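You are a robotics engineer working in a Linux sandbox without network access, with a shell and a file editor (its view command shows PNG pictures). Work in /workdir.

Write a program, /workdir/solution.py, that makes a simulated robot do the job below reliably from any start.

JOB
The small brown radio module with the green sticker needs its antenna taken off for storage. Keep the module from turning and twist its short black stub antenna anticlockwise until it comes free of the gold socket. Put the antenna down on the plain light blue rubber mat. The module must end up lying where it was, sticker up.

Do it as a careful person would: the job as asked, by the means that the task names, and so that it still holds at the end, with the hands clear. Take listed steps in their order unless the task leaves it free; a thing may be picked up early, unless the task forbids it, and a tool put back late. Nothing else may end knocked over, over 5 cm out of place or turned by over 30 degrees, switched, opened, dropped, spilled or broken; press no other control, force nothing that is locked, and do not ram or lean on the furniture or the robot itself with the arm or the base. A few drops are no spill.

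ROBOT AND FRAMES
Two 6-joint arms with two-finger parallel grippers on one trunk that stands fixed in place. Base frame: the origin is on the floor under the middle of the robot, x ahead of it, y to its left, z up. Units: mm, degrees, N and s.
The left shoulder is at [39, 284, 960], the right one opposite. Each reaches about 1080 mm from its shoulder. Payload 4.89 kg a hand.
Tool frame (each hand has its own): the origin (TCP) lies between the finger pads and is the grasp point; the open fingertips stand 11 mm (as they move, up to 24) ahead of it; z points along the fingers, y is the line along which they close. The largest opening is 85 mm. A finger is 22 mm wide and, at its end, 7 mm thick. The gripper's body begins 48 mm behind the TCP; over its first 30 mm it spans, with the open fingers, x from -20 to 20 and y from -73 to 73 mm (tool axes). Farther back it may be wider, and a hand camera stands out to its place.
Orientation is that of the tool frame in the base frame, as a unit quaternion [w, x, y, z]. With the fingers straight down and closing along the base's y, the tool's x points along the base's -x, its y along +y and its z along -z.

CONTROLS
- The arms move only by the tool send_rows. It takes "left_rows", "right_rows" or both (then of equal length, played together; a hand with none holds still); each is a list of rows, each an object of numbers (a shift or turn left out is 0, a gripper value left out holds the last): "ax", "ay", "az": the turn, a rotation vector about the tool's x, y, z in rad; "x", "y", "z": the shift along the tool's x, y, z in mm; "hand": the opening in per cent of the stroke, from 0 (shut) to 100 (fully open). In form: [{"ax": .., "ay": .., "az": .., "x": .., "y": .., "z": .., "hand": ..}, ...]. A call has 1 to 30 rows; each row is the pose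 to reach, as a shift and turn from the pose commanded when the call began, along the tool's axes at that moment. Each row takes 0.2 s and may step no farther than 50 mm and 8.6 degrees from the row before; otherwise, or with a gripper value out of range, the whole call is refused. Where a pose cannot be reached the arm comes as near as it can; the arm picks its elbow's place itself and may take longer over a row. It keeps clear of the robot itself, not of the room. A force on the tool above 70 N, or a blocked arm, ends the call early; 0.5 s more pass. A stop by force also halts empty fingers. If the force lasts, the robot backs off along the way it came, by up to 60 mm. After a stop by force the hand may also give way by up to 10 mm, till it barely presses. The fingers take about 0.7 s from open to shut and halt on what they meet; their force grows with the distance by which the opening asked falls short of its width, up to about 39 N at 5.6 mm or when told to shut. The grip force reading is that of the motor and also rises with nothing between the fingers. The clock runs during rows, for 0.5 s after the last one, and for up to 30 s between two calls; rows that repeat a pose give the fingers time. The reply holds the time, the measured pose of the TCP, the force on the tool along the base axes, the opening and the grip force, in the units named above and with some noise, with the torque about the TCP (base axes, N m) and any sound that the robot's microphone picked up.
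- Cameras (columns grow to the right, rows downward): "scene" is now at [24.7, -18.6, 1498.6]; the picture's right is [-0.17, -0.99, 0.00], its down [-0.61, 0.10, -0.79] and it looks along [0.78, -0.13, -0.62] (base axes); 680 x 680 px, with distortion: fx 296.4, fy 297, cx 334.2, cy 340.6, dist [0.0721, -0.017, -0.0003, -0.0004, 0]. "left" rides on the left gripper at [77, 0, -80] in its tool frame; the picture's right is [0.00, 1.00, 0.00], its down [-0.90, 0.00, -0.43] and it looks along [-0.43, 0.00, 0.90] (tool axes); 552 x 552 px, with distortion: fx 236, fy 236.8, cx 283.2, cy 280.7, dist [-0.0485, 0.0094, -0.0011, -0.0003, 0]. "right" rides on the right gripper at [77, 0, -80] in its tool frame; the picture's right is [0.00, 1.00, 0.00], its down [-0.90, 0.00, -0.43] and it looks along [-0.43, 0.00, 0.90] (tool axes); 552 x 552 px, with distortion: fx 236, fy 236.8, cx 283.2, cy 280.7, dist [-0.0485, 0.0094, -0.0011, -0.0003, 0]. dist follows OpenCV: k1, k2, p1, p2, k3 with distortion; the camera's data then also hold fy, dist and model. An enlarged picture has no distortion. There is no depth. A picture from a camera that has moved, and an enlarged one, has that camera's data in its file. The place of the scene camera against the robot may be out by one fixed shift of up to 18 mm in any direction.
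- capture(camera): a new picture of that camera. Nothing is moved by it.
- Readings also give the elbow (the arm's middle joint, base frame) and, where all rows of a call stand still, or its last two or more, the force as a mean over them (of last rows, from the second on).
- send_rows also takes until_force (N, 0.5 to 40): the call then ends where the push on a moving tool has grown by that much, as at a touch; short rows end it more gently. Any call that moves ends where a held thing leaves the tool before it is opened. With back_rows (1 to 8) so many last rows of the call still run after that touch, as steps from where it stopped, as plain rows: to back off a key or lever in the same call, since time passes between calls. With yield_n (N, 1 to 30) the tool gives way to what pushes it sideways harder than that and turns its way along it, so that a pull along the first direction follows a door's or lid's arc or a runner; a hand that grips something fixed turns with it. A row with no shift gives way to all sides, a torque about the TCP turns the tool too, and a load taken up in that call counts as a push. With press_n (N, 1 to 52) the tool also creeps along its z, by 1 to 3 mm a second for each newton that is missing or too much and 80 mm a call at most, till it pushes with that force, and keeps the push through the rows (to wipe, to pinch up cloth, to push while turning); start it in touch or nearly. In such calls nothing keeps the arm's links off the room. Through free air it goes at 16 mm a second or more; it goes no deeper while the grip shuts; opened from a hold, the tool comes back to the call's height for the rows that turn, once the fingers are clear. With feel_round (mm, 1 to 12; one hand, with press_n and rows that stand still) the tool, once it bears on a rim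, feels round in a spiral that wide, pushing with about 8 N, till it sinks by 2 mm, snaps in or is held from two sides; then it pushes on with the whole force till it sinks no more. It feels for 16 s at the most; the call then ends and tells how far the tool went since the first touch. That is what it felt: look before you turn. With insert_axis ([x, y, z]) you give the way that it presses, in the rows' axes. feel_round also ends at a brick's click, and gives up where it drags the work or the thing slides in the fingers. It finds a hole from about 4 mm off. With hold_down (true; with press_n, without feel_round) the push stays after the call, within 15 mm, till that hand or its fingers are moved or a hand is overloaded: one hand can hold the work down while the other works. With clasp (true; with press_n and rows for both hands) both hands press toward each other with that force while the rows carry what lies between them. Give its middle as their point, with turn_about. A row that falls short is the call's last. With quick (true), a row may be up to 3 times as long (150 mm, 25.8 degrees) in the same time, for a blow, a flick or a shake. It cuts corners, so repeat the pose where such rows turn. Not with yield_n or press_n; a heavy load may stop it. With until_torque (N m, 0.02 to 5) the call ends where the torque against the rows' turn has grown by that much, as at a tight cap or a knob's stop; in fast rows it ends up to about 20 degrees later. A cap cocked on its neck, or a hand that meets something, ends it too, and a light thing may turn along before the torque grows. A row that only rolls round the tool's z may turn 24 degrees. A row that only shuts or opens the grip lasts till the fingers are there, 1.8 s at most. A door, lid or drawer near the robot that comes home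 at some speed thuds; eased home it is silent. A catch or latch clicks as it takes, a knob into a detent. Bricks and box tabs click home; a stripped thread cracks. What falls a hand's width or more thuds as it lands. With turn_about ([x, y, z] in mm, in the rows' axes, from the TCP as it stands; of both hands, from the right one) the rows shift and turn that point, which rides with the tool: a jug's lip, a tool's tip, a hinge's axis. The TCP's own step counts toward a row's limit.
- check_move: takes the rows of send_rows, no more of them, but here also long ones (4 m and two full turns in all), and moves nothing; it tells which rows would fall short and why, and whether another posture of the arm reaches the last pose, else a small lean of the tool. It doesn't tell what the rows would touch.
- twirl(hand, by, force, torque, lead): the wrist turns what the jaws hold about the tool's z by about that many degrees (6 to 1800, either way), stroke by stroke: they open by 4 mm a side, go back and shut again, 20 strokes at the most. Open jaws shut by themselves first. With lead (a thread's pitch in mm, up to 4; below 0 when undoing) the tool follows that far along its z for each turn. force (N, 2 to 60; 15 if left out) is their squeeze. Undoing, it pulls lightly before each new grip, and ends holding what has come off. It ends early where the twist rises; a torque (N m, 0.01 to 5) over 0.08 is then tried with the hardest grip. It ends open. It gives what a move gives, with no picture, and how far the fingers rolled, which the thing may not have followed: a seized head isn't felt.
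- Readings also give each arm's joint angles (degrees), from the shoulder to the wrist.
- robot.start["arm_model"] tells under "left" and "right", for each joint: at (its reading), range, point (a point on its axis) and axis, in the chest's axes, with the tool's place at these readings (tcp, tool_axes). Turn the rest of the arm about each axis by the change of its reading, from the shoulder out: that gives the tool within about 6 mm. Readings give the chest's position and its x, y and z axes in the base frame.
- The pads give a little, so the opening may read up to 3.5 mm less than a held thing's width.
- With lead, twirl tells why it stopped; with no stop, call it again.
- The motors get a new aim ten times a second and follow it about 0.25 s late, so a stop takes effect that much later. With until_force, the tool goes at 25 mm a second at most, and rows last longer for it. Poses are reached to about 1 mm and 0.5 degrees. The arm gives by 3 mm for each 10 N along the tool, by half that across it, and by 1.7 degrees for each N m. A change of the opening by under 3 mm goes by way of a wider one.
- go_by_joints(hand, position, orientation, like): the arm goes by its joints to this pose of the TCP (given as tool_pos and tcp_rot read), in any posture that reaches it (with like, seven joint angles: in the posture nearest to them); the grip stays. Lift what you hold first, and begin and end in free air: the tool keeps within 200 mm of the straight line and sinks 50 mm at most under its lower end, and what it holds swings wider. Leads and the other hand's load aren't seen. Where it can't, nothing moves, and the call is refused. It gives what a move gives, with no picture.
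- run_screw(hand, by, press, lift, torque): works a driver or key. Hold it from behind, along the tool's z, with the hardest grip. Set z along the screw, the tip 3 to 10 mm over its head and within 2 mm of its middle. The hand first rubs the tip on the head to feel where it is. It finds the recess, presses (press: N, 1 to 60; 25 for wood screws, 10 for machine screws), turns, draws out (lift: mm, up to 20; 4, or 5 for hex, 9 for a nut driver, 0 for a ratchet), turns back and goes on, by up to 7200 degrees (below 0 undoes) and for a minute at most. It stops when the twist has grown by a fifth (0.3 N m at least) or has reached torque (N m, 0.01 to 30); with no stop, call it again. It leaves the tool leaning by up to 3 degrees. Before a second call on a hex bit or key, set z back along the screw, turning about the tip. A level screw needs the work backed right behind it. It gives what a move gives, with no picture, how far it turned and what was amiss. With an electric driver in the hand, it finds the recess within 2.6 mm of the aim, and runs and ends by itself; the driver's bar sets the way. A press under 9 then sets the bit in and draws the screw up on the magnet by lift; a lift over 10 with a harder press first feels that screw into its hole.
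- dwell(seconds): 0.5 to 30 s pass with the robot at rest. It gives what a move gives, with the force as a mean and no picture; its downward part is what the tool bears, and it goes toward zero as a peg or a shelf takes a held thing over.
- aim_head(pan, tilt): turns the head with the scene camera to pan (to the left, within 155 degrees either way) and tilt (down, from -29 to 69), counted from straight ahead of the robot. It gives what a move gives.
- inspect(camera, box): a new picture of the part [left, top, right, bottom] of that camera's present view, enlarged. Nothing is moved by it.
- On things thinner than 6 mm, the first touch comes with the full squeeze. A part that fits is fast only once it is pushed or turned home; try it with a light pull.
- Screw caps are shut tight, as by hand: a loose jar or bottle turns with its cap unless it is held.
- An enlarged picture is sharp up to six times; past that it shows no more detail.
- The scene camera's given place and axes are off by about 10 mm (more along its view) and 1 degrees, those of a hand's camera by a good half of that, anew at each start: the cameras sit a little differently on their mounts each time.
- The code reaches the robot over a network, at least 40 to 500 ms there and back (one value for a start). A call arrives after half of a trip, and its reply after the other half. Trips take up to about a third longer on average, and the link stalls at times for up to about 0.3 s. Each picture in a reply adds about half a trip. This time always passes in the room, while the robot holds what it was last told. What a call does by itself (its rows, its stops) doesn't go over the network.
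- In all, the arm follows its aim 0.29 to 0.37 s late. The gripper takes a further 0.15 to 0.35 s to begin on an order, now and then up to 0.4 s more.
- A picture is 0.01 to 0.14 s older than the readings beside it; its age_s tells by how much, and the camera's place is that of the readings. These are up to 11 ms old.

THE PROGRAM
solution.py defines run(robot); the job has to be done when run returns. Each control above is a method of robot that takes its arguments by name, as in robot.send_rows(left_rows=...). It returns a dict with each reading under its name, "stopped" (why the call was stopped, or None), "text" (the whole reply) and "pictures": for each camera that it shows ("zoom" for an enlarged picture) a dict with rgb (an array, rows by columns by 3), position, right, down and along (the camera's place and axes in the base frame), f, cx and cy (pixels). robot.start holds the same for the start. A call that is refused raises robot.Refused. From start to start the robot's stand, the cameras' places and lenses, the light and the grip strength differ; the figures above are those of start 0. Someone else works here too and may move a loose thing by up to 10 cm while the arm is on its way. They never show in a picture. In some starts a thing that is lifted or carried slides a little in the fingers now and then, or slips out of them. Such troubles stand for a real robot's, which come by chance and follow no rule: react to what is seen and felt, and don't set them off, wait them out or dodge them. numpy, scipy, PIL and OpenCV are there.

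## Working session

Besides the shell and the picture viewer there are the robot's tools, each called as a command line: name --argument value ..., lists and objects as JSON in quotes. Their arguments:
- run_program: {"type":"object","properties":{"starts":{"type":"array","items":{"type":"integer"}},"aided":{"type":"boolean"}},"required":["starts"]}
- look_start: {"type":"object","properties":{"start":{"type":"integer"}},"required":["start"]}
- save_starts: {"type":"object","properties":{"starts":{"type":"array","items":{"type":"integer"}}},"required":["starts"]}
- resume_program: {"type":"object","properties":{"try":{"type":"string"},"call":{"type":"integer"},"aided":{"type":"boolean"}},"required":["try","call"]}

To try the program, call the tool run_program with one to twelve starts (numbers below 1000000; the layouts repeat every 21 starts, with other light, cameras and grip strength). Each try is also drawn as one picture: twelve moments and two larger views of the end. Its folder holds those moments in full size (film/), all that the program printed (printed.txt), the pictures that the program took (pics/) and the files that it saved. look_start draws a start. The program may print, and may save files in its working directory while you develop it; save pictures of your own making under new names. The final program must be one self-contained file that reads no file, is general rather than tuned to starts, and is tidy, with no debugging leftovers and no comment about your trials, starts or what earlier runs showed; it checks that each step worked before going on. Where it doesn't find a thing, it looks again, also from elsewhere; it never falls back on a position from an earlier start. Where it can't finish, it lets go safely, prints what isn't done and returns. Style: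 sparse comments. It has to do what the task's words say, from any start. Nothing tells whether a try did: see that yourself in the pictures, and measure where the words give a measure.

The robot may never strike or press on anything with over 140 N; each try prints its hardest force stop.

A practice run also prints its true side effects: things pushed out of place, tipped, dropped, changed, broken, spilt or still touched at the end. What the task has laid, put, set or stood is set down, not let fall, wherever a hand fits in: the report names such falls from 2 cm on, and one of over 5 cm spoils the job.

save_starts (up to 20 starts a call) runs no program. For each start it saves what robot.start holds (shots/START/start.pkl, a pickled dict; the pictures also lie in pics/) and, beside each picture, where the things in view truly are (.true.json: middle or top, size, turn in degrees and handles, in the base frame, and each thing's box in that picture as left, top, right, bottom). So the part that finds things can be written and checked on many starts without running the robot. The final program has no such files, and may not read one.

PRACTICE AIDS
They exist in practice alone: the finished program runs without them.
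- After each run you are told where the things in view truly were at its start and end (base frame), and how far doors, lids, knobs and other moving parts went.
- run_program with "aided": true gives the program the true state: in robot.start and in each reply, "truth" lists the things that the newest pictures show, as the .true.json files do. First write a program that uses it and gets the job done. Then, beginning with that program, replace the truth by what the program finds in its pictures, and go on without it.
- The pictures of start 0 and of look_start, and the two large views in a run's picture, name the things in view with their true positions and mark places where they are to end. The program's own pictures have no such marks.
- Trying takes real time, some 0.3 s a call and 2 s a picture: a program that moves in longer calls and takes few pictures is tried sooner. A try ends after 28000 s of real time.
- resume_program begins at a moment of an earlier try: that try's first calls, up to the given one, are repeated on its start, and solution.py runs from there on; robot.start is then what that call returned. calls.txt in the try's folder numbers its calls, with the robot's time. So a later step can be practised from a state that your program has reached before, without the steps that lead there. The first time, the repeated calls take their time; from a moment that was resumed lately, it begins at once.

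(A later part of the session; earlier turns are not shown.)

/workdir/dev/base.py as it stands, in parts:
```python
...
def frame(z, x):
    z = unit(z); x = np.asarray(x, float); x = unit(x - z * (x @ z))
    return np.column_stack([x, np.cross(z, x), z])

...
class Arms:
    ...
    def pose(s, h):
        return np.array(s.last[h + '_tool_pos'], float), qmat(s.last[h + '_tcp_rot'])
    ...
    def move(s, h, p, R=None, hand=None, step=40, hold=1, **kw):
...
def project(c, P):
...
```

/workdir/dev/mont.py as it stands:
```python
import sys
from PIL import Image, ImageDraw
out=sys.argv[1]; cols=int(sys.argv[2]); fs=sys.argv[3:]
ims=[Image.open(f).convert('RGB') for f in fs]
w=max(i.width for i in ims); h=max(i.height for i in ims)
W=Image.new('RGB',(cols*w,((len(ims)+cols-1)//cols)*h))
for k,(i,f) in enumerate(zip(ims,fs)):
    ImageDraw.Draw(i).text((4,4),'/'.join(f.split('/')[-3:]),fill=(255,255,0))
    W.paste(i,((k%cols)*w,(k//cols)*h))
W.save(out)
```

View /workdir/pics/a.png

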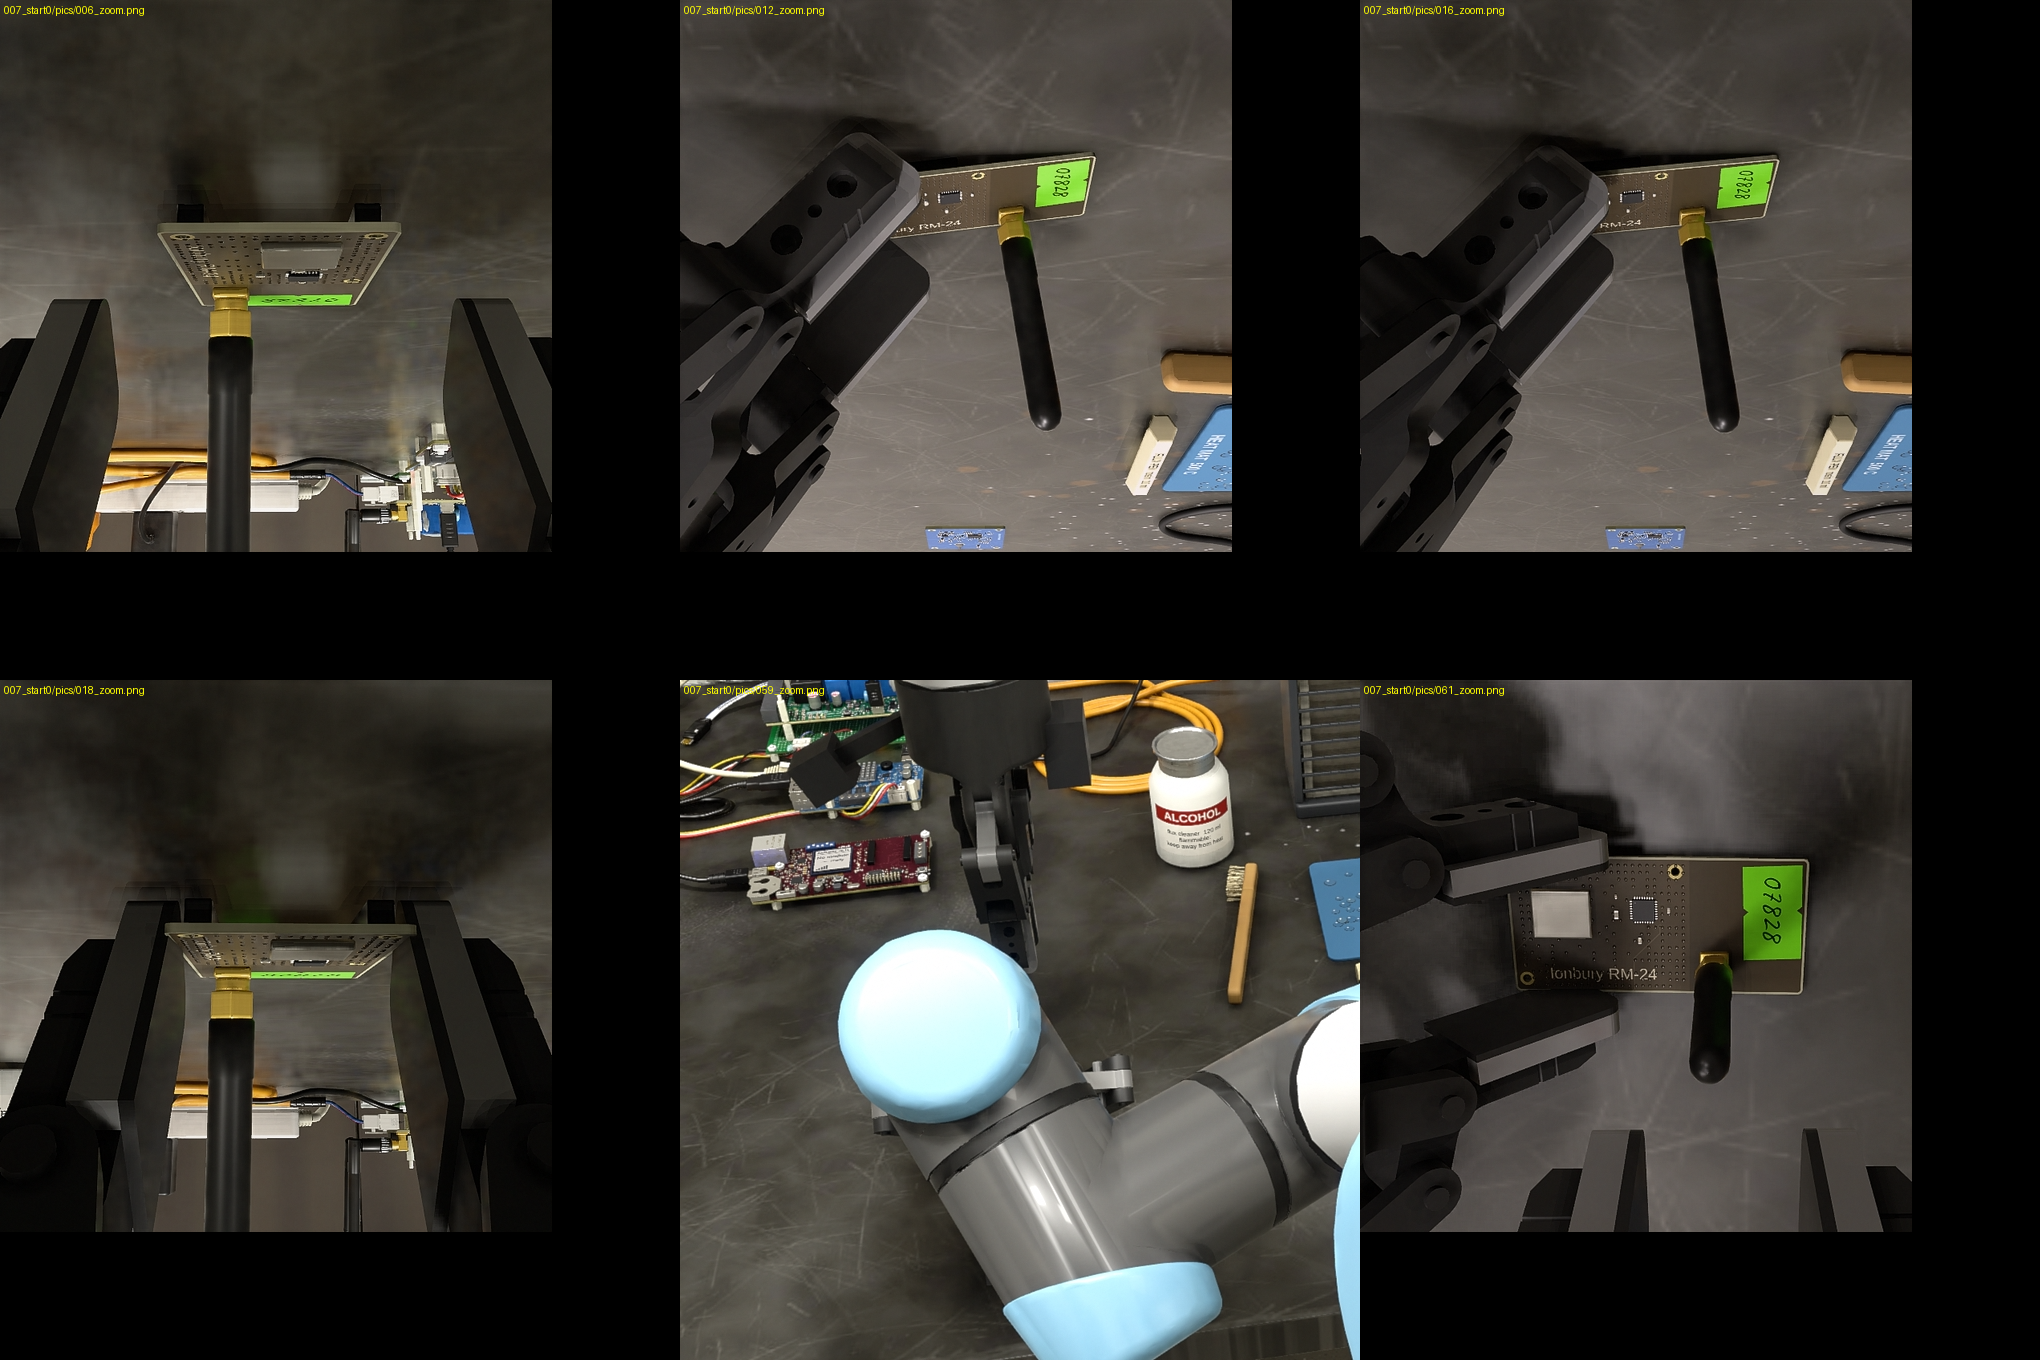

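```bash
cd /workdir; cat dev/base.py > solution.py; cat >> solution.py <<'EOF'

def run(robot):
    import json
    A = Arms(robot)
    robot.aim_head(pan=0, tilt=10)
    A.move('left', np.array([500, 500, 1100.]))
    P = np.array([720, 60, 1378.])
    D = frame([0,0,-1],[-1,0,0])
    A.move('right', np.array([600, -100, 1250.]), D)
    out = []
    for x, hand in (([-1,0,0.17], 19), ([-1,0,0.17], 9), ([-0.17,0,-1], 9), ([-0.17,0,-1], 100), ([1,0,-0.17], 37)):
        R = frame([0,1,0], x)
        r = A.move('right', P, R, hand=hand, hold=5)
        c = robot.capture(camera='scene')['pictures']['scene']
        p, R = A.pose('right')
        u, v = project(c, p - 65*R[:,2])
        w = 58
        r = robot.inspect(camera='scene', box=[int(u-w), int(v-w), int(u+w), int(v+w)])
        out.append([p.tolist(), R.tolist(), r['right_width']])
    json.dump(out, open('poses.json', 'w'))
EOF
```

```text
(no output)
```

run_program --starts '[0]'

```text
start 0: the program crashed; ended at 13 s after 6 calls; force stops 0; side effects: none; picture: runs/008_start0/film.png
truly, at the start (base frame, mm): radio module middle [791.0, 80.0, 805.0], turned 0.0 degrees; stub antenna middle [807.0, 71.0, 832.0], turned 0.0 degrees; blue repair board middle [790.0, -400.0, 801.0], turned -90.0 degrees; flux pen middle [876.0, -186.0, 806.0], turned -88.0 degrees; coin cell marked C middle [915.0, 428.0, 802.0], turned 30.0 degrees
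truly, at the end (base frame, mm): radio module middle [791.0, 80.0, 805.0], turned 0.0 degrees
Traceback (most recent call last):
  File "solution.py", line 75, in run
    out.append([p.tolist(), R.tolist(), r['right_width']])
                                        ~^^^^^^^^^^^^^^^
KeyError: 'right_width'
```

```bash
cd /workdir; sed -i "s/r\['right_width'\]/A.last['right_width']/" solution.py
```

```text
(no output)
```

run_program --starts '[0]' --aided true

```text
start 0: the program ran to its end; ended at 33 s after 18 calls; force stops 0; side effects: none; picture: runs/009_start0/film.png
truly, at the start (base frame, mm): radio module middle [791.0, 80.0, 805.0], turned 0.0 degrees; stub antenna middle [807.0, 71.0, 832.0], turned 0.0 degrees; blue repair board middle [790.0, -400.0, 801.0], turned -90.0 degrees; flux pen middle [876.0, -186.0, 806.0], turned -88.0 degrees; coin cell marked C middle [915.0, 428.0, 802.0], turned 30.0 degrees
truly, at the end (base frame, mm): radio module middle [791.0, 80.0, 805.0], turned 0.0 degrees
```

```bash
cd /workdir; cat > dev/grid.py <<'EOF'
import json, glob, sys
sys.path.insert(0,'dev')
from base import *
d='runs/009_start0/'
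P=json.load(open(d+'poses.json'))
ims=[]
for (p,R,w),f in zip(P,sorted(glob.glob(d+'pics/*zoom.png'))):
    c={k:(np.array(v) if isinstance(v,list) else v) for k,v in json.load(open(f[:-3]+'json')).items()}
    im=cv2.imread(f); im=(255*(im/255.)**0.6).astype('uint8'); p=np.array(p);R=np.array(R)
    k=0 if abs(R[2,0])>0.7 else 1
    s=3
    zz,xx=np.meshgrid(np.arange(-170,40,1/s),np.arange(-110,110,1/s))
    uv=project(c,p+zz[...,None]*R[:,2]+xx[...,None]*R[:,k]).astype('float32')
    o=cv2.remap(im,uv[...,0],uv[...,1],cv2.INTER_CUBIC)
    for z in range(-160,40,20):
        cv2.line(o,((z+170)*s,0),((z+170)*s,660),(0,0,255),1); cv2.putText(o,str(z),((z+170)*s,12),0,0.4,(255,0,0))
    for x in range(-100,110,20):
        cv2.line(o,(0,(x+110)*s),(630,(x+110)*s),(0,0,255),1); cv2.putText(o,str(x),(0,(x+110)*s),0,0.4,(255,0,0))
    cv2.putText(o,f"{'xy'[k]} w={w}",(400,640),0,0.8,(255,0,0),2)
    ims.append(o)
ims.append(ims[0]*0)
cv2.imwrite('pics/a.png',np.vstack([np.hstack(ims[:3]),np.hstack(ims[3:6])]))
EOF
python3 dev/grid.py
```

```text
(no output)
```

View /workdir/pics/a.png

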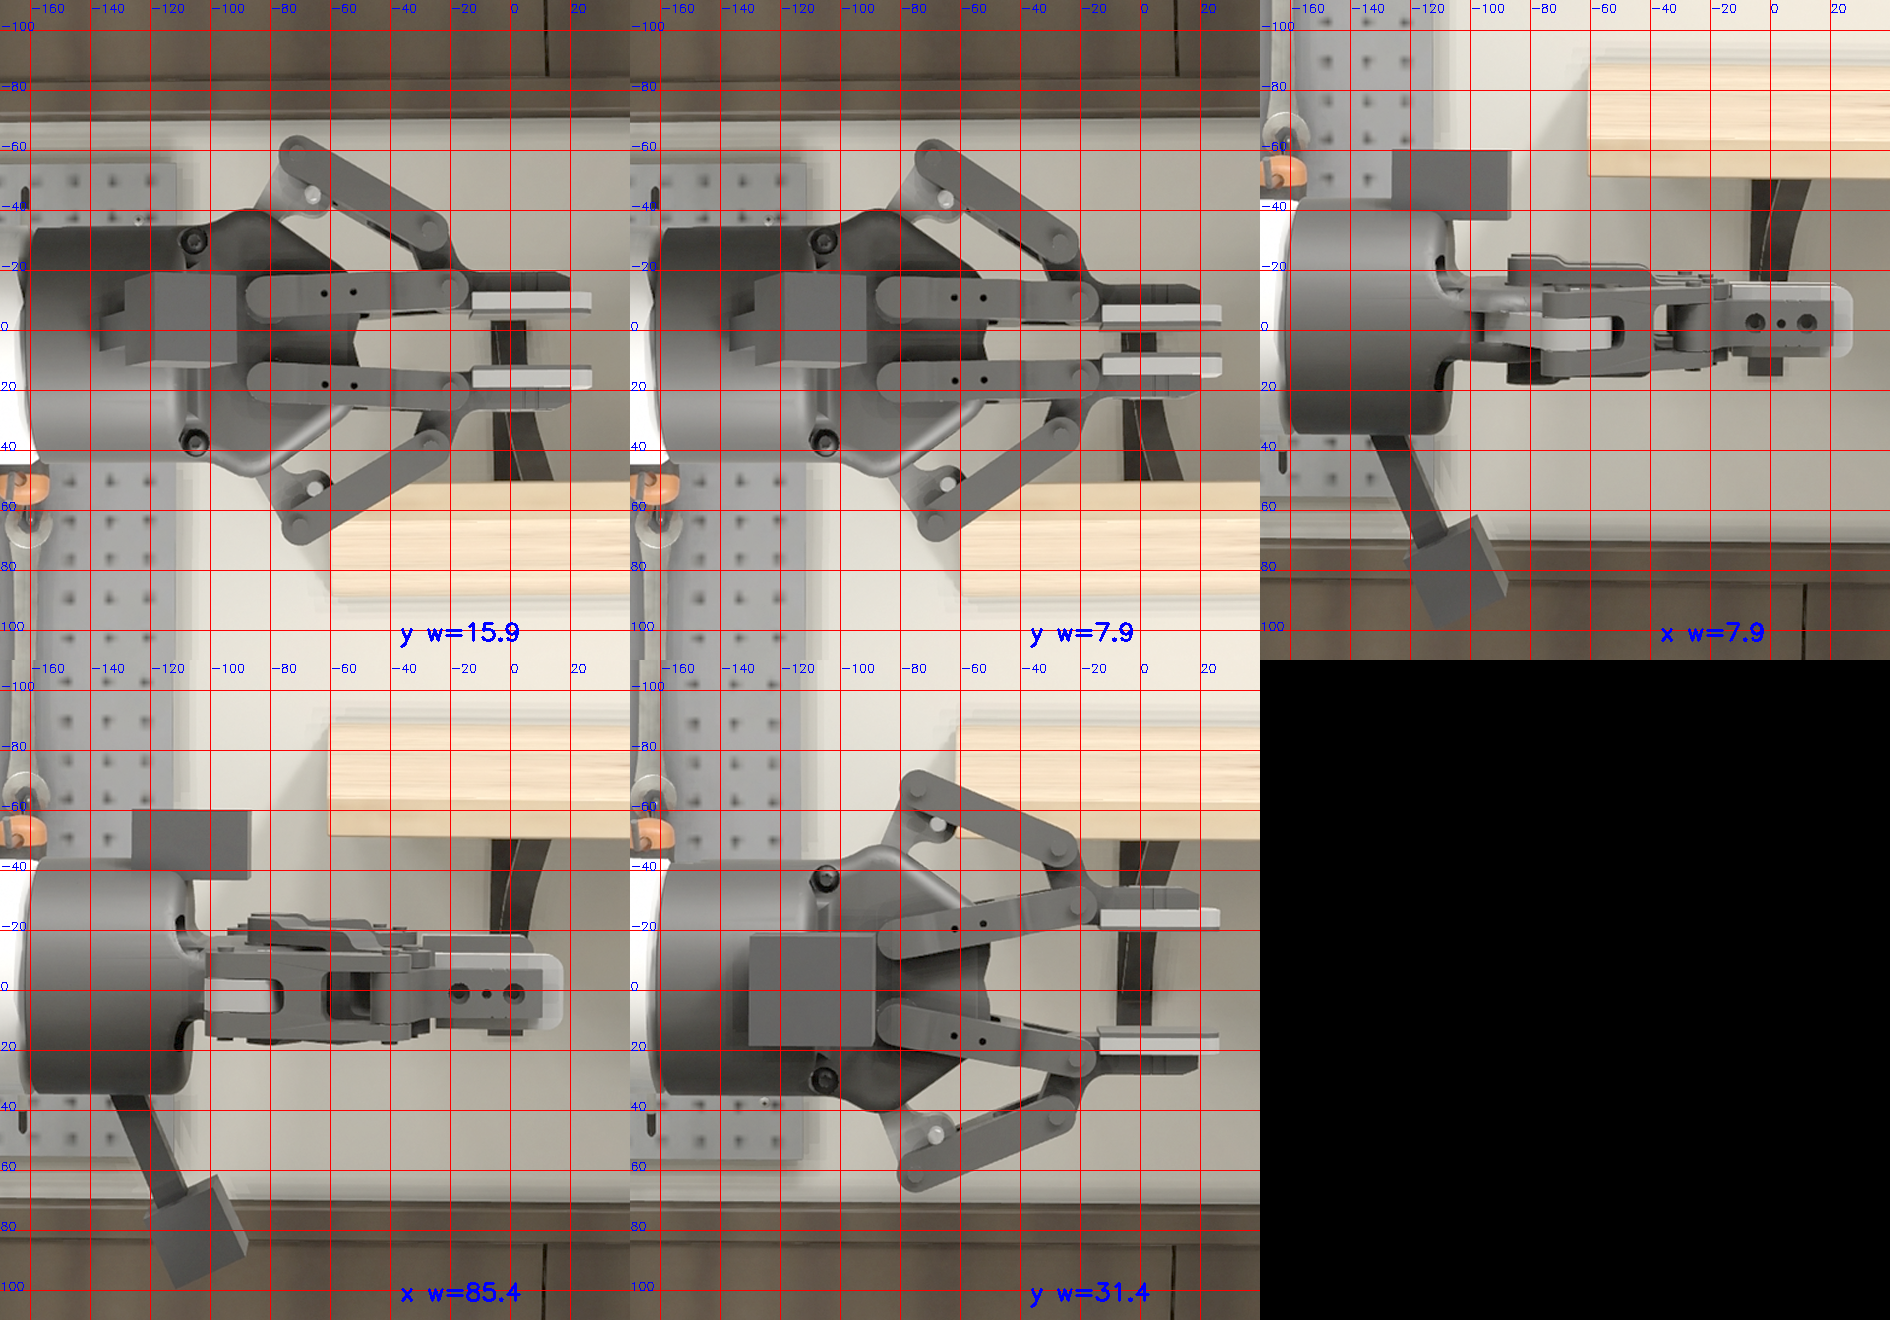

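```bash
cd /workdir; cat dev/base.py > solution.py; cat >> solution.py <<'EOF'

def brief(r, h):
    return {k[len(h)+1:]: v for k, v in r.items() if k.startswith(h + '_') and 'elbow' not in k}

def tr(r):
    return [(t['name'], t['centre'], t['yaw'], t['tilt']) for t in r.get('truth', []) if t['name'] in ('radio module', 'stub antenna')]

def run(robot):
    A = Arms(robot)
    T = {t['name']: t for t in robot.start['truth']}
    M = np.array(T['radio module']['centre']); N = np.array(T['stub antenna']['centre'])
    def look(h, tgt, w, c=None):
        c = robot.capture(camera=h)['pictures'][h]
        u, v = project(c, tgt)
        r = robot.inspect(camera=h, box=[int(u-w), int(v-w), int(u+w), int(v+w)])
        print('look', h, tr(r))
    def fine(h, p, R):
        for i in range(2):
            A.cmd[h] = A.pose(h)
            r = A.move(h, p, R, hold=3)
            print('err', A.pose(h)[0] - p, np.degrees(Rot.from_matrix(A.pose(h)[1].T @ R).as_rotvec()))
    th = np.radians(45)
    RR = frame([np.cos(th), 0, -np.sin(th)], [-1, 0, 0])
    corner = np.array([M[0] - 24, M[1], 801.5])
    P = corner - 22.5 * RR[:, 2] - 11 * RR[:, 0]
    A.move('left', M + [0, 150, 120], frame([0,0,-1],[0,1,0]))
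    A.move('right', P + [-20, 0, 90], RR, hand=55)
    r = A.move('right', P + [0, 0, 8], RR, hand=55, hold=3)
    fine('right', P + [0,0,8], RR)
    r = A.move('right', P + [0, 0, -8], RR, step=2, until_force=3)
    print(brief(r, 'right'), P)
    p, R = A.pose('right')
    r = A.move('right', p + [0, 0, 2.0], RR, hold=3)
    r = A.move('right', A.cmd['right'][0], RR, hand=0, hold=3)
    print(brief(r, 'right'))
    ax = np.array([np.sin(np.radians(7)), 0, np.cos(np.radians(7))])
    top = N + 24.5 * ax
    RL = frame(-ax, [1, 0.1, 0])
    A.move('left', top + [0, 60, 70], RL, hand=25)
    r = A.move('left', top + 40*ax, RL, hand=25)
    look('left', N, 70)
    A.move('left', top + 2*ax, RL, step=10)
    fine('left', top + 2*ax, RL)
    look('left', N, 70)
    r = A.move('left', A.cmd['left'][0], RL, hand=6, hold=5)
    print(r['text'])
    look('left', N, 70)
    for i in range(8):
        r = robot.twirl(hand='left', by=-270, lead=-0.7)
        print(r['text'])
        look('right', N - [0,0,15], 60)
        if r['left_width'] < 10: break
EOF
```

```text
(no output)
```

run_program --starts '[0]' --aided true

```text
start 0: the program ran to its end; ended at 112 s after 29 calls; force stops 0; side effects: radio module is still touched; stub antenna is still touched; picture: runs/010_start0/film.png
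truly, at the start (base frame, mm): radio module middle [791.0, 80.0, 805.0], turned 0.0 degrees; stub antenna middle [807.0, 71.0, 832.0], turned 0.0 degrees; blue repair board middle [790.0, -400.0, 801.0], turned -90.0 degrees; flux pen middle [876.0, -186.0, 806.0], turned -88.0 degrees; coin cell marked C middle [915.0, 428.0, 802.0], turned 30.0 degrees
truly, at the end (base frame, mm): radio module middle [792.0, 80.0, 808.0], turned -1.0 degrees; stub antenna middle [810.0, 71.0, 842.0], turned 87.0 degrees; flux brush middle [931.0, -54.0, 806.0], turned -10.0 degrees; alcohol dispenser middle [1040.0, -35.0, 842.0], turned -90.0 degrees; flux pen middle [876.0, -186.0, 806.0], turned -88.0 degrees; dark red radio development board middle [1048.0, 204.0, 808.0], turned 2.0 degrees; blue heat mat middle [950.0, -185.0, 801.0], turned -90.0 degrees; mini USB plug middle [1046.0, 274.0, 811.0], turned -178.0 degrees; clogged fume filter middle [1079.0, -172.0, 882.0], turned -90.0 degrees; blue computer board middle [1153.0, 199.0, 815.0], turned 1.0 degrees; fume fan middle [1100.0, -172.0, 869.0], turned -90.0 degrees; black USB-A plug middle [1151.0, 260.0, 821.0], turned -179.0 degrees; computer power lead middle [1211.0, 61.0, 813.0]; orange mains cable middle [1206.0, 1.0, 805.0]; black USB lead middle [1096.0, 355.0, 818.0]; loop of the black USB lead middle [1149.0, 317.0, 805.0]
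truly, parts that move: inner whip antenna turns from 0 (shut) to 90 (open) degrees: 87.9 at the start, 87.9 to 87.9 on the way, 87.9 at the end
4, 317.4, 1183.2]
right_tool_pos: [759.8, 80.4, 825.6]
right_tcp_rot: [0.381, 0.0, 0.924, 0.001]
right_wrist_force: [0.1, 0.3, 1.0]
right_mean force: [0.3, -0.15, -0.01]
right_wrist_torque: [-0.01, 0.03, -0.01]
right_width: 31.5
right_finger_force: 39.1
right_joint angles: [32.8, 55.7, 0.0, 77.0, 172.6, 112.4, 24.6]
right_elbow: [350.6, -227.3, 1196.8]
chest position: [0.0, 0.1, 959.9]
chest axes: [[1.0, 0.0, 0.0], [0.0, 1.0, 0.0], [0.0, 0.0, 1.0]]
head pan, tilt: [-9.5, 38.1]
fingers rolled: -270.0
strokes: 2
look right [('radio module', [792.0, 80.0, 805.0], -1.0, 6), ('stub antenna', [807.0, 71.0, 833.0], -92.0, 6)]
time: 85.6
left_tool_pos: [811.3, 71.4, 859.7]
left_tcp_rot: [-0.061, -0.049, 0.997, 0.0]
left_wrist_force: [-0.1, 0.5, -1.0]
left_mean force: [0.1, 0.07, 0.31]
left_wrist_torque: [0.0, 0.0, 0.05]
left_width: 13.4
left_finger_force: 0.0
left_joint angles: [14.9, 57.8, 0.0, 43.1, 94.3, 87.8, 20.4]
left_elbow: [404.3, 321.0, 1185.1]
right_tool_pos: [759.8, 80.4, 827.7]
right_tcp_rot: [0.381, 0.0, 0.924, 0.001]
right_wrist_force: [0.6, -0.3, -0.6]
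right_mean force: [-0.1, -0.26, -0.42]
right_wrist_torque: [-0.04, 0.0, -0.01]
right_width: 31.5
right_finger_force: 39.1
right_joint angles: [32.8, 55.5, 0.0, 77.0, 172.5, 112.4, 24.6]
right_elbow: [354.5, -222.4, 1200.4]
chest position: [0.0, 0.1, 959.9]
chest axes: [[1.0, 0.0, 0.0], [0.0, 1.0, 0.0], [0.0, 0.0, 1.0]]
head pan, tilt: [-9.5, 38.1]
fingers rolled: -270.0
strokes: 3
look right [('radio module', [792.0, 80.0, 807.0], -1.0, 7), ('stub antenna', [808.0, 71.0, 836.0], 177.0, 7)]
time: 110.3
left_tool_pos: [812.9, 71.1, 866.1]
left_tcp_rot: [0.044, 0.738, -0.672, -0.044]
left_wrist_force: [-0.3, -0.3, 0.6]
left_wrist_torque: [0.0, -0.02, 0.01]
left_width: 8.0
left_finger_force: 38.6
left_joint angles: [15.0, 58.0, 0.0, 41.8, 93.0, 87.9, 110.3]
left_elbow: [405.6, 319.3, 1184.2]
right_tool_pos: [759.8, 80.6, 828.9]
right_tcp_rot: [0.381, 0.0, 0.924, 0.001]
right_wrist_force: [0.9, -0.2, -1.2]
right_wrist_torque: [-0.03, -0.01, 0.0]
right_width: 31.5
right_finger_force: 38.7
right_joint angles: [32.8, 55.4, 0.0, 77.0, 172.4, 112.4, 24.6]
right_elbow: [351.9, -225.0, 1202.3]
chest position: [0.0, 0.1, 959.9]
chest axes: [[1.0, 0.0, 0.0], [0.0, 1.0, 0.0], [0.0, 0.0, 1.0]]
head pan, tilt: [-9.5, 38.1]
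fingers rolled: -270.0
strokes: 3
stopped: it has come off its thread and is still held
look right [('radio module', [792.0, 80.0, 808.0], -1.0, 7), ('stub antenna', [810.0, 71.0, 842.0], 87.0, 7)]
```

```bash
cd /workdir; grep -vE "^(chest|head|left_elbow|right_elbow|right_tcp|right_joint)" runs/010_start0/printed.txt | cut -c1-330; cat runs/010_start0/calls.txt; python3 dev/mont.py pics/a.png 3 runs/010_start0/pics/*zoom.png
```

```text
err [-0.76827202 -0.7         1.41192283] [ 0.04385886 -0.07764857  0.10588465]
err [ 0.33172798  0.1        -0.98807717] [ 0.04385886 -0.07764857  0.10588465]
stopped stopped in row 8 (right hand): the force on the tool changed by as much as was asked; the commanded pose now lies on the row's line, as far along as the tool got
{'tool_pos': [759.3, 80.6, 823.0], 'tcp_rot': [0.383, -0.001, 0.924, 0.0], 'wrist_force': [1.1, 0.0, 0.1], 'wrist_torque': [0.03, 0.03, -0.05], 'width': 47.1, 'finger_force': 0.2, 'joint angles': [32.8, 56.0, 0.0, 77.1, 173.2, 112.5, 24.4]} [758.86827202  80.         825.18807717]
{'tool_pos': [759.1, 80.7, 824.8], 'tcp_rot': [0.382, -0.001, 0.924, 0.0], 'wrist_force': [0.2, -0.1, 0.1], 'mean force': [-0.1, -0.14, -0.06], 'wrist_torque': [0.04, 0.0, -0.01], 'width': 31.5, 'finger_force': 38.4, 'joint angles': [32.8, 55.8, 0.0, 77.2, 173.0, 112.4, 24.4]}
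look left [('radio module', [791.0, 80.0, 805.0], -1.0, 6), ('stub antenna', [807.0, 71.0, 832.0], -1.0, 6)]
err [-0.5295376  -0.5        -0.60247302] [-0.08672853 -0.00196881  0.33799558]
err [ 0.4704624  -0.1         0.59752698] [ 0.22920773  0.12840866 -0.02591927]
look left [('radio module', [791.0, 80.0, 805.0], -1.0, 6), ('stub antenna', [807.0, 71.0, 832.0], -1.0, 6)]
time: 35.5
left_tool_pos: [810.7, 71.2, 859.0]
left_tcp_rot: [-0.001, 0.997, 0.05, -0.062]
left_wrist_force: [-0.2, 0.5, 0.1]
left_mean force: [-0.1, 0.37, -0.13]
left_wrist_torque: [0.05, 0.0, -0.01]
left_width: 7.8
left_finger_force: 31.6
left_joint angles: [15.0, 57.9, 0.0, 43.1, 94.1, 88.0, -159.3]
right_tool_pos: [759.1, 80.6, 824.8]
right_wrist_force: [-0.2, -0.9, 0.7]
right_mean force: [-0.02, -0.41, 0.27]
right_wrist_torque: [0.0, -0.02, 0.0]
right_width: 31.5
right_finger_force: 38.7
left joints allow a turn about the tool's z of: [10.0, -330.0]
look left [('radio module', [791.0, 80.0, 805.0], -1.0, 6), ('stub antenna', [807.0, 71.0, 832.0], -1.0, 6)]
time: 50.2
left_tool_pos: [811.3, 70.2, 859.3]
left_tcp_rot: [0.042, 0.74, -0.67, -0.045]
left_wrist_force: [0.0, 0.0, 0.5]
left_mean force: [-0.3, -0.09, 0.2]
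left_wrist_torque: [-0.01, -0.01, -0.01]
left_width: 13.6
left_finger_force: 0.1
left_joint angles: [15.1, 58.1, 0.0, 42.7, 93.9, 88.1, 110.6]
right_tool_pos: [759.8, 80.4, 825.6]
right_wrist_force: [0.1, 0.3, 1.0]
right_mean force: [0.3, -0.15, -0.01]
right_wrist_torque: [-0.01, 0.03, -0.01]
right_width: 31.5
right_finger_force: 39.1
fingers rolled: -270.0
strokes: 2
look right [('radio module', [792.0, 80.0, 805.0], -1.0, 6), ('stub antenna', [807.0, 71.0, 833.0], -92.0, 6)]
time: 85.6
left_tool_pos: [811.3, 71.4, 859.7]
left_tcp_rot: [-0.061, -0.049, 0.997, 0.0]
left_wrist_force: [-0.1, 0.5, -1.0]
left_mean force: [0.1, 0.07, 0.31]
left_wrist_torque: [0.0, 0.0, 0.05]
left_width: 13.4
left_finger_force: 0.0
left_joint angles: [14.9, 57.8, 0.0, 43.1, 94.3, 87.8, 20.4]
right_tool_pos: [759.8, 80.4, 827.7]
right_wrist_force: [0.6, -0.3, -0.6]
right_mean force: [-0.1, -0.26, -0.42]
right_wrist_torque: [-0.04, 0.0, -0.01]
right_width: 31.5
right_finger_force: 39.1
fingers rolled: -270.0
strokes: 3
look right [('radio module', [792.0, 80.0, 807.0], -1.0, 7), ('stub antenna', [808.0, 71.0, 836.0], 177.0, 7)]
time: 110.3
left_tool_pos: [812.9, 71.1, 866.1]
left_tcp_rot: [0.044, 0.738, -0.672, -0.044]
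left_wrist_force: [-0.3, -0.3, 0.6]
left_wrist_torque: [0.0, -0.02, 0.01]
left_width: 8.0
left_finger_force: 38.6
left_joint angles: [15.0, 58.0, 0.0, 41.8, 93.0, 87.9, 110.3]
right_tool_pos: [759.8, 80.6, 828.9]
right_wrist_force: [0.9, -0.2, -1.2]
right_wrist_torque: [-0.03, -0.01, 0.0]
right_width: 31.5
right_finger_force: 38.7
fingers rolled: -270.0
strokes: 3
stopped: it has come off its thread and is still held
look right [('radio module', [792.0, 80.0, 808.0], -1.0, 7), ('stub antenna', [810.0, 71.0, 842.0], 87.0, 7)]
1 3.5 s send_rows
2 6.8 s send_rows
3 9.1 s send_rows
4 11.0 s send_rows
5 12.9 s send_rows
6 15.4 s send_rows
7 17.3 s send_rows
8 19.6 s send_rows
9 23.1 s send_rows
10 24.7 s send_rows
11 25.1 s capture
12 25.7 s inspect
13 27.9 s send_rows
14 29.8 s send_rows
15 31.7 s send_rows
16 32.1 s capture
17 32.6 s inspect
18 35.5 s send_rows
19 35.9 s capture
20 36.5 s inspect
21 50.2 s twirl
22 50.6 s capture
23 51.2 s inspect
24 85.6 s twirl
25 86.0 s capture
26 86.6 s inspect
27 110.3 s twirl
28 110.7 s capture
29 111.3 s inspect
```

View /workdir/pics/a.png

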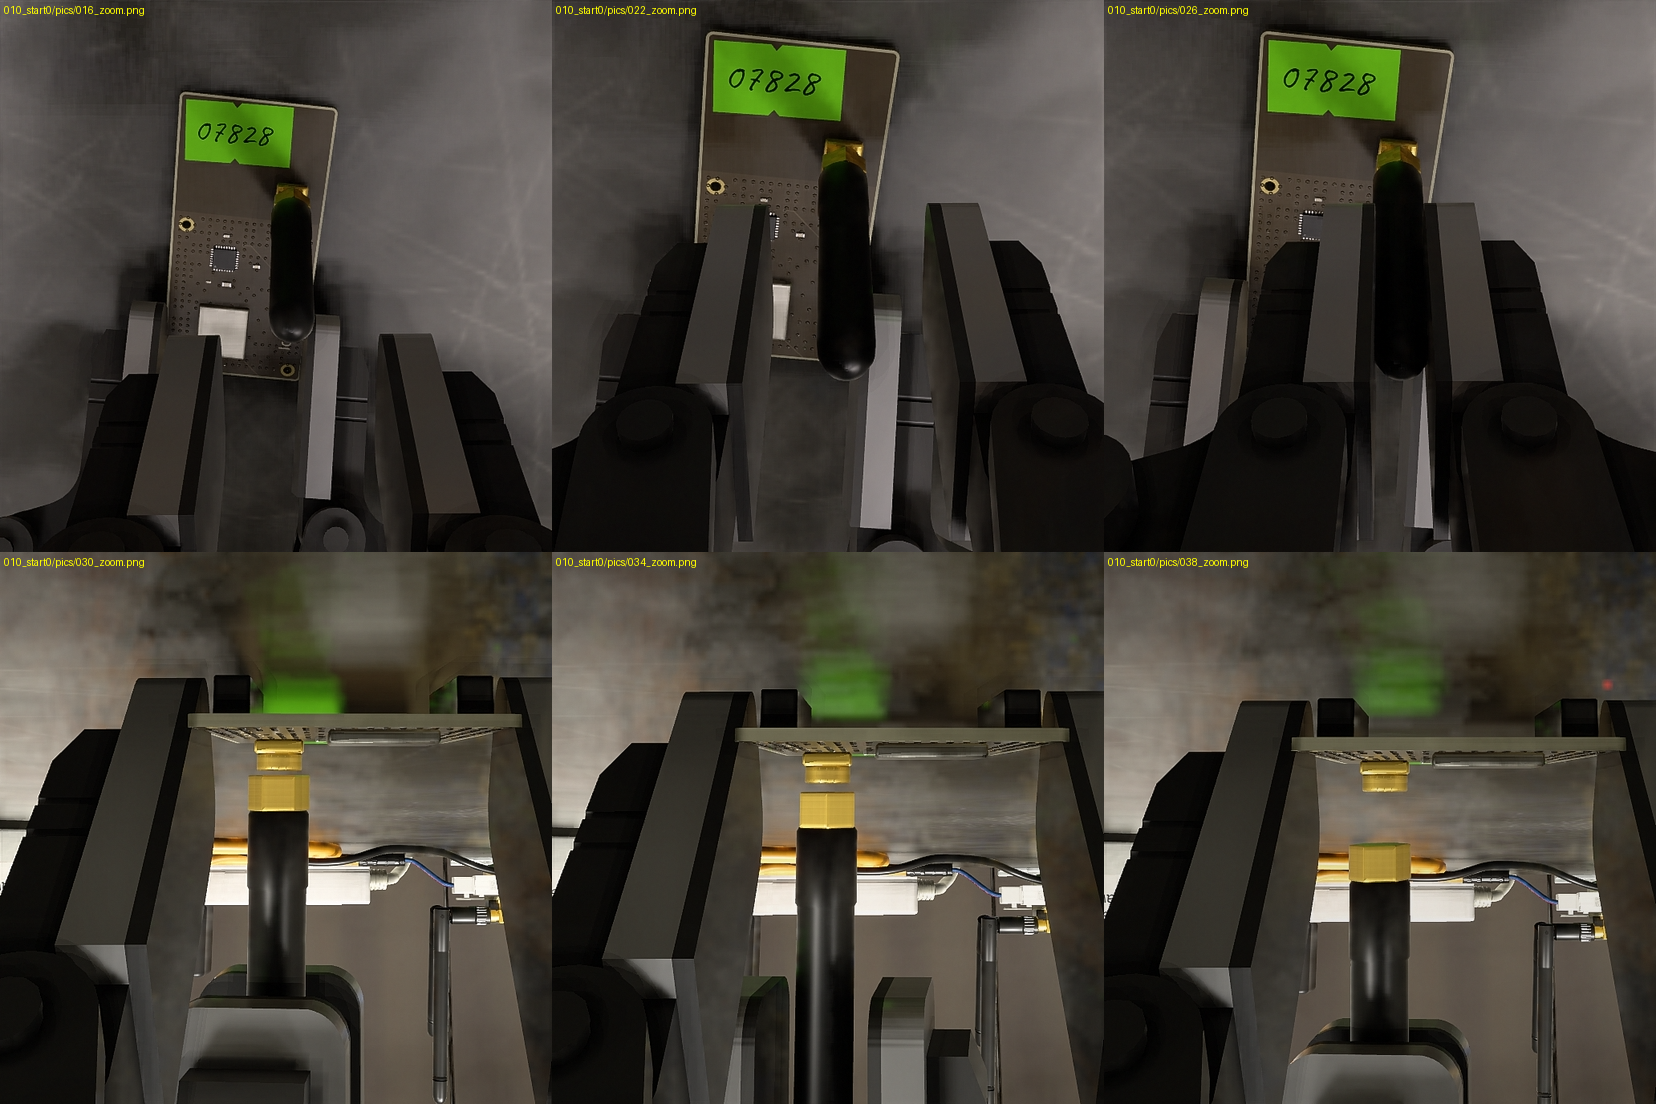

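```bash
cd /workdir; cat dev/base.py > solution.py; cat >> solution.py <<'EOF'

def tr(r):
    return [(t['centre'], t['yaw'], t['tilt']) for t in r.get('truth', []) if t['name'] in ('radio module', 'stub antenna')]

def run(robot):
    A = Arms(robot)
    N = np.array([807, 71, 832.])
    ax = np.array([np.sin(np.radians(7)), 0, np.cos(np.radians(7))])
    top = N + 24.5 * ax
    def st(tag):
        r = A.last
        print(f"{tag:8s} t={r['time']:.1f} e={np.round(A.pose('left')[0]-A.cmd['left'][0],1)} p={r['left_tool_pos']} w={r['left_width']} FL={r.get('left_mean force')} T={r['left_wrist_torque']} | R {r['right_tool_pos']} FR={r.get('right_mean force')}", tr(r))
    def roll(a, dz, hand=None, hold=3):
        p0, R0 = A.cmd['left']
        n = max(1, math.ceil(abs(a) / 23))
        rows = [dict(az=-np.radians(a) * i / n, z=-dz * i / n) for i in range(1, n + 1)]
        rows += [rows[-1]] * hold
        A.last = robot.send_rows(left_rows=rows)
        A.cmd['left'] = (p0 - dz * R0[:, 2], R0 @ Rot.from_rotvec([0, 0, -np.radians(a)]).as_matrix())
        if A.last['stopped']: print(A.last['stopped'])
    def grip(v):
        A.last = robot.send_rows(left_rows=[dict(hand=v)] * 3)
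    for i in range(3):
        A.last = robot.dwell(seconds=1); st('dwell')
    for k in range(12):
        grip(0); st('closed')
        roll(90, 0.18); st('turned')
        roll(0, 1.5); st('pulled')
        f = np.array(A.last['left_mean force'])
        if f @ ax > -0.7:
            roll(0, 1.5); st('pulled2')
            if np.array(A.last['left_mean force']) @ ax > -0.7: break
            roll(0, -1.5)
        roll(0, -1.5); st('back')
        grip(19)
        roll(-90, 0); st('rolled')
    roll(0, 12); st('up')
    c = robot.capture(camera='right')
    print(tr(c))
EOF
```

```text
(no output)
```

resume_program --try "010_start0" --call 15 --aided true

```text
start 0: the program ran to its end; ended at 167 s after 63 calls; force stops 0; side effects: radio module is still touched; stub antenna is still touched; picture: runs/011_start0/film.png
truly, at the start (base frame, mm): radio module middle [791.0, 80.0, 805.0], turned 0.0 degrees; stub antenna middle [807.0, 71.0, 832.0], turned 0.0 degrees; blue repair board middle [790.0, -400.0, 801.0], turned -90.0 degrees; flux pen middle [876.0, -186.0, 806.0], turned -88.0 degrees; coin cell marked C middle [915.0, 428.0, 802.0], turned 30.0 degrees
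truly, at the end (base frame, mm): radio module middle [792.0, 81.0, 805.0], turned -1.0 degrees; stub antenna middle [810.0, 70.0, 849.0], turned 84.0 degrees; flux brush middle [931.0, -54.0, 806.0], turned -10.0 degrees; alcohol dispenser middle [1040.0, -35.0, 842.0], turned -90.0 degrees; flux pen middle [876.0, -186.0, 806.0], turned -88.0 degrees; dark red radio development board middle [1048.0, 204.0, 808.0], turned 2.0 degrees; blue heat mat middle [950.0, -185.0, 801.0], turned -90.0 degrees; mini USB plug middle [1046.0, 274.0, 811.0], turned -178.0 degrees; clogged fume filter middle [1079.0, -172.0, 882.0], turned -90.0 degrees; red computer serial wire middle [1124.0, 245.0, 806.0]; white computer serial wire middle [1126.0, 245.0, 806.0]; yellow computer serial wire middle [1127.0, 245.0, 807.0]; blue computer board middle [1153.0, 199.0, 815.0], turned 1.0 degrees; fume fan middle [1100.0, -172.0, 869.0], turned -90.0 degrees; black USB-A plug middle [1151.0, 260.0, 821.0], turned -179.0 degrees; computer power lead middle [1211.0, 61.0, 813.0]
0.5  0.7] p=[811.9, 70.2, 860.8] w=15.5 FL=[-0.19, -0.45, 0.0] T=[-0.02, 0.03, 0.0] | R [759.6, 81.0, 825.3] FR=[-0.49, -0.18, 0.65] [([792.0, 81.0, 805.0], -1.0, 7), ([807.0, 72.0, 833.0], -95.0, 7)]
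closed   t=145.2 e=[ 1.3 -0.   0.7] p=[812.0, 70.7, 860.8] w=7.6 FL=[-0.01, 2.12, 0.01] T=[0.11, 0.03, -0.01] | R [759.6, 80.3, 825.3] FR=[0.3, -1.87, 0.51] [([792.0, 80.0, 805.0], -1.0, 7), ([808.0, 71.0, 833.0], -96.0, 7)]
turned   t=147.7 e=[0.8 0.4 0.8] p=[811.5, 71.1, 861.0] w=7.6 FL=[-0.7, 3.17, 0.91] T=[0.1, -0.05, -0.02] | R [759.8, 80.1, 825.3] FR=[1.03, -3.0, 0.66] [([792.0, 80.0, 805.0], -1.0, 7), ([808.0, 70.0, 833.0], -6.0, 7)]
pulled   t=149.6 e=[ 0.8  0.7 -0.9] p=[811.7, 71.4, 860.8] w=7.6 FL=[-1.41, 2.04, -0.57] T=[0.07, -0.03, -0.05] | R [760.0, 80.4, 825.4] FR=[1.24, -2.26, 0.91] [([792.0, 80.0, 805.0], -1.0, 7), ([808.0, 71.0, 833.0], -6.0, 7)]
back     t=151.4 e=[0.8 1.1 0.6] p=[811.5, 71.8, 860.8] w=7.6 FL=[-1.1, 1.81, 0.17] T=[0.05, 0.01, 0.02] | R [759.8, 80.6, 825.3] FR=[1.19, -2.21, 0.8] [([792.0, 80.0, 805.0], -1.0, 7), ([808.0, 71.0, 833.0], -6.0, 7)]
rolled   t=156.0 e=[ 1.1 -1.1 -0.1] p=[811.8, 69.6, 860.1] w=15.9 FL=[0.09, 0.0, -0.39] T=[0.01, 0.01, 0.05] | R [759.6, 81.0, 825.3] FR=[0.19, -0.05, 0.87] [([792.0, 81.0, 805.0], -1.0, 7), ([808.0, 72.0, 833.0], -6.0, 7)]
closed   t=158.3 e=[ 1.2 -0.1 -0.3] p=[811.9, 70.6, 859.9] w=7.9 FL=[0.22, 1.87, 0.0] T=[0.08, -0.01, 0.01] | R [759.7, 80.0, 825.2] FR=[0.02, -2.07, 0.88] [([792.0, 80.0, 805.0], -1.0, 7), ([808.0, 71.0, 833.0], -6.0, 7)]
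turned   t=160.8 e=[ 0.7  0.4 -0.2] p=[811.4, 71.1, 860.2] w=7.9 FL=[-0.67, 3.36, 0.07] T=[0.16, 0.04, -0.05] | R [759.7, 80.1, 825.2] FR=[0.37, -2.52, 0.57] [([792.0, 80.0, 805.0], -1.0, 7), ([808.0, 70.0, 833.0], 84.0, 8)]
pulled   t=162.7 e=[ 0.9  0.6 -0.6] p=[811.8, 71.3, 861.3] w=7.9 FL=[-1.17, 2.81, -0.05] T=[0.14, 0.03, -0.04] | R [759.9, 80.1, 825.2] FR=[1.39, -2.55, 0.55] [([792.0, 80.0, 805.0], -1.0, 7), ([808.0, 70.0, 834.0], 84.0, 8)]
pulled2  t=164.5 e=[ 0.8  0.6 -0.2] p=[811.9, 71.3, 863.2] w=7.9 FL=[-0.09, 0.28, -0.03] T=[-0.03, -0.03, 0.01] | R [759.6, 81.3, 825.1] FR=[0.27, 0.0, 0.61] [([791.0, 81.0, 805.0], -1.0, 7), ([808.0, 70.0, 836.0], 84.0, 8)]
up       t=166.4 e=[1.1 0.  0.4] p=[813.7, 70.8, 875.7] w=7.9 FL=[0.07, 0.28, 0.1] T=[0.04, 0.01, 0.0] | R [759.6, 81.1, 825.1] FR=[-0.03, 0.13, 0.06] [([792.0, 81.0, 805.0], -1.0, 7), ([810.0, 70.0, 849.0], 84.0, 8)]
[([792.0, 81.0, 805.0], -1.0, 7), ([810.0, 70.0, 849.0], 84.0, 8)]
```

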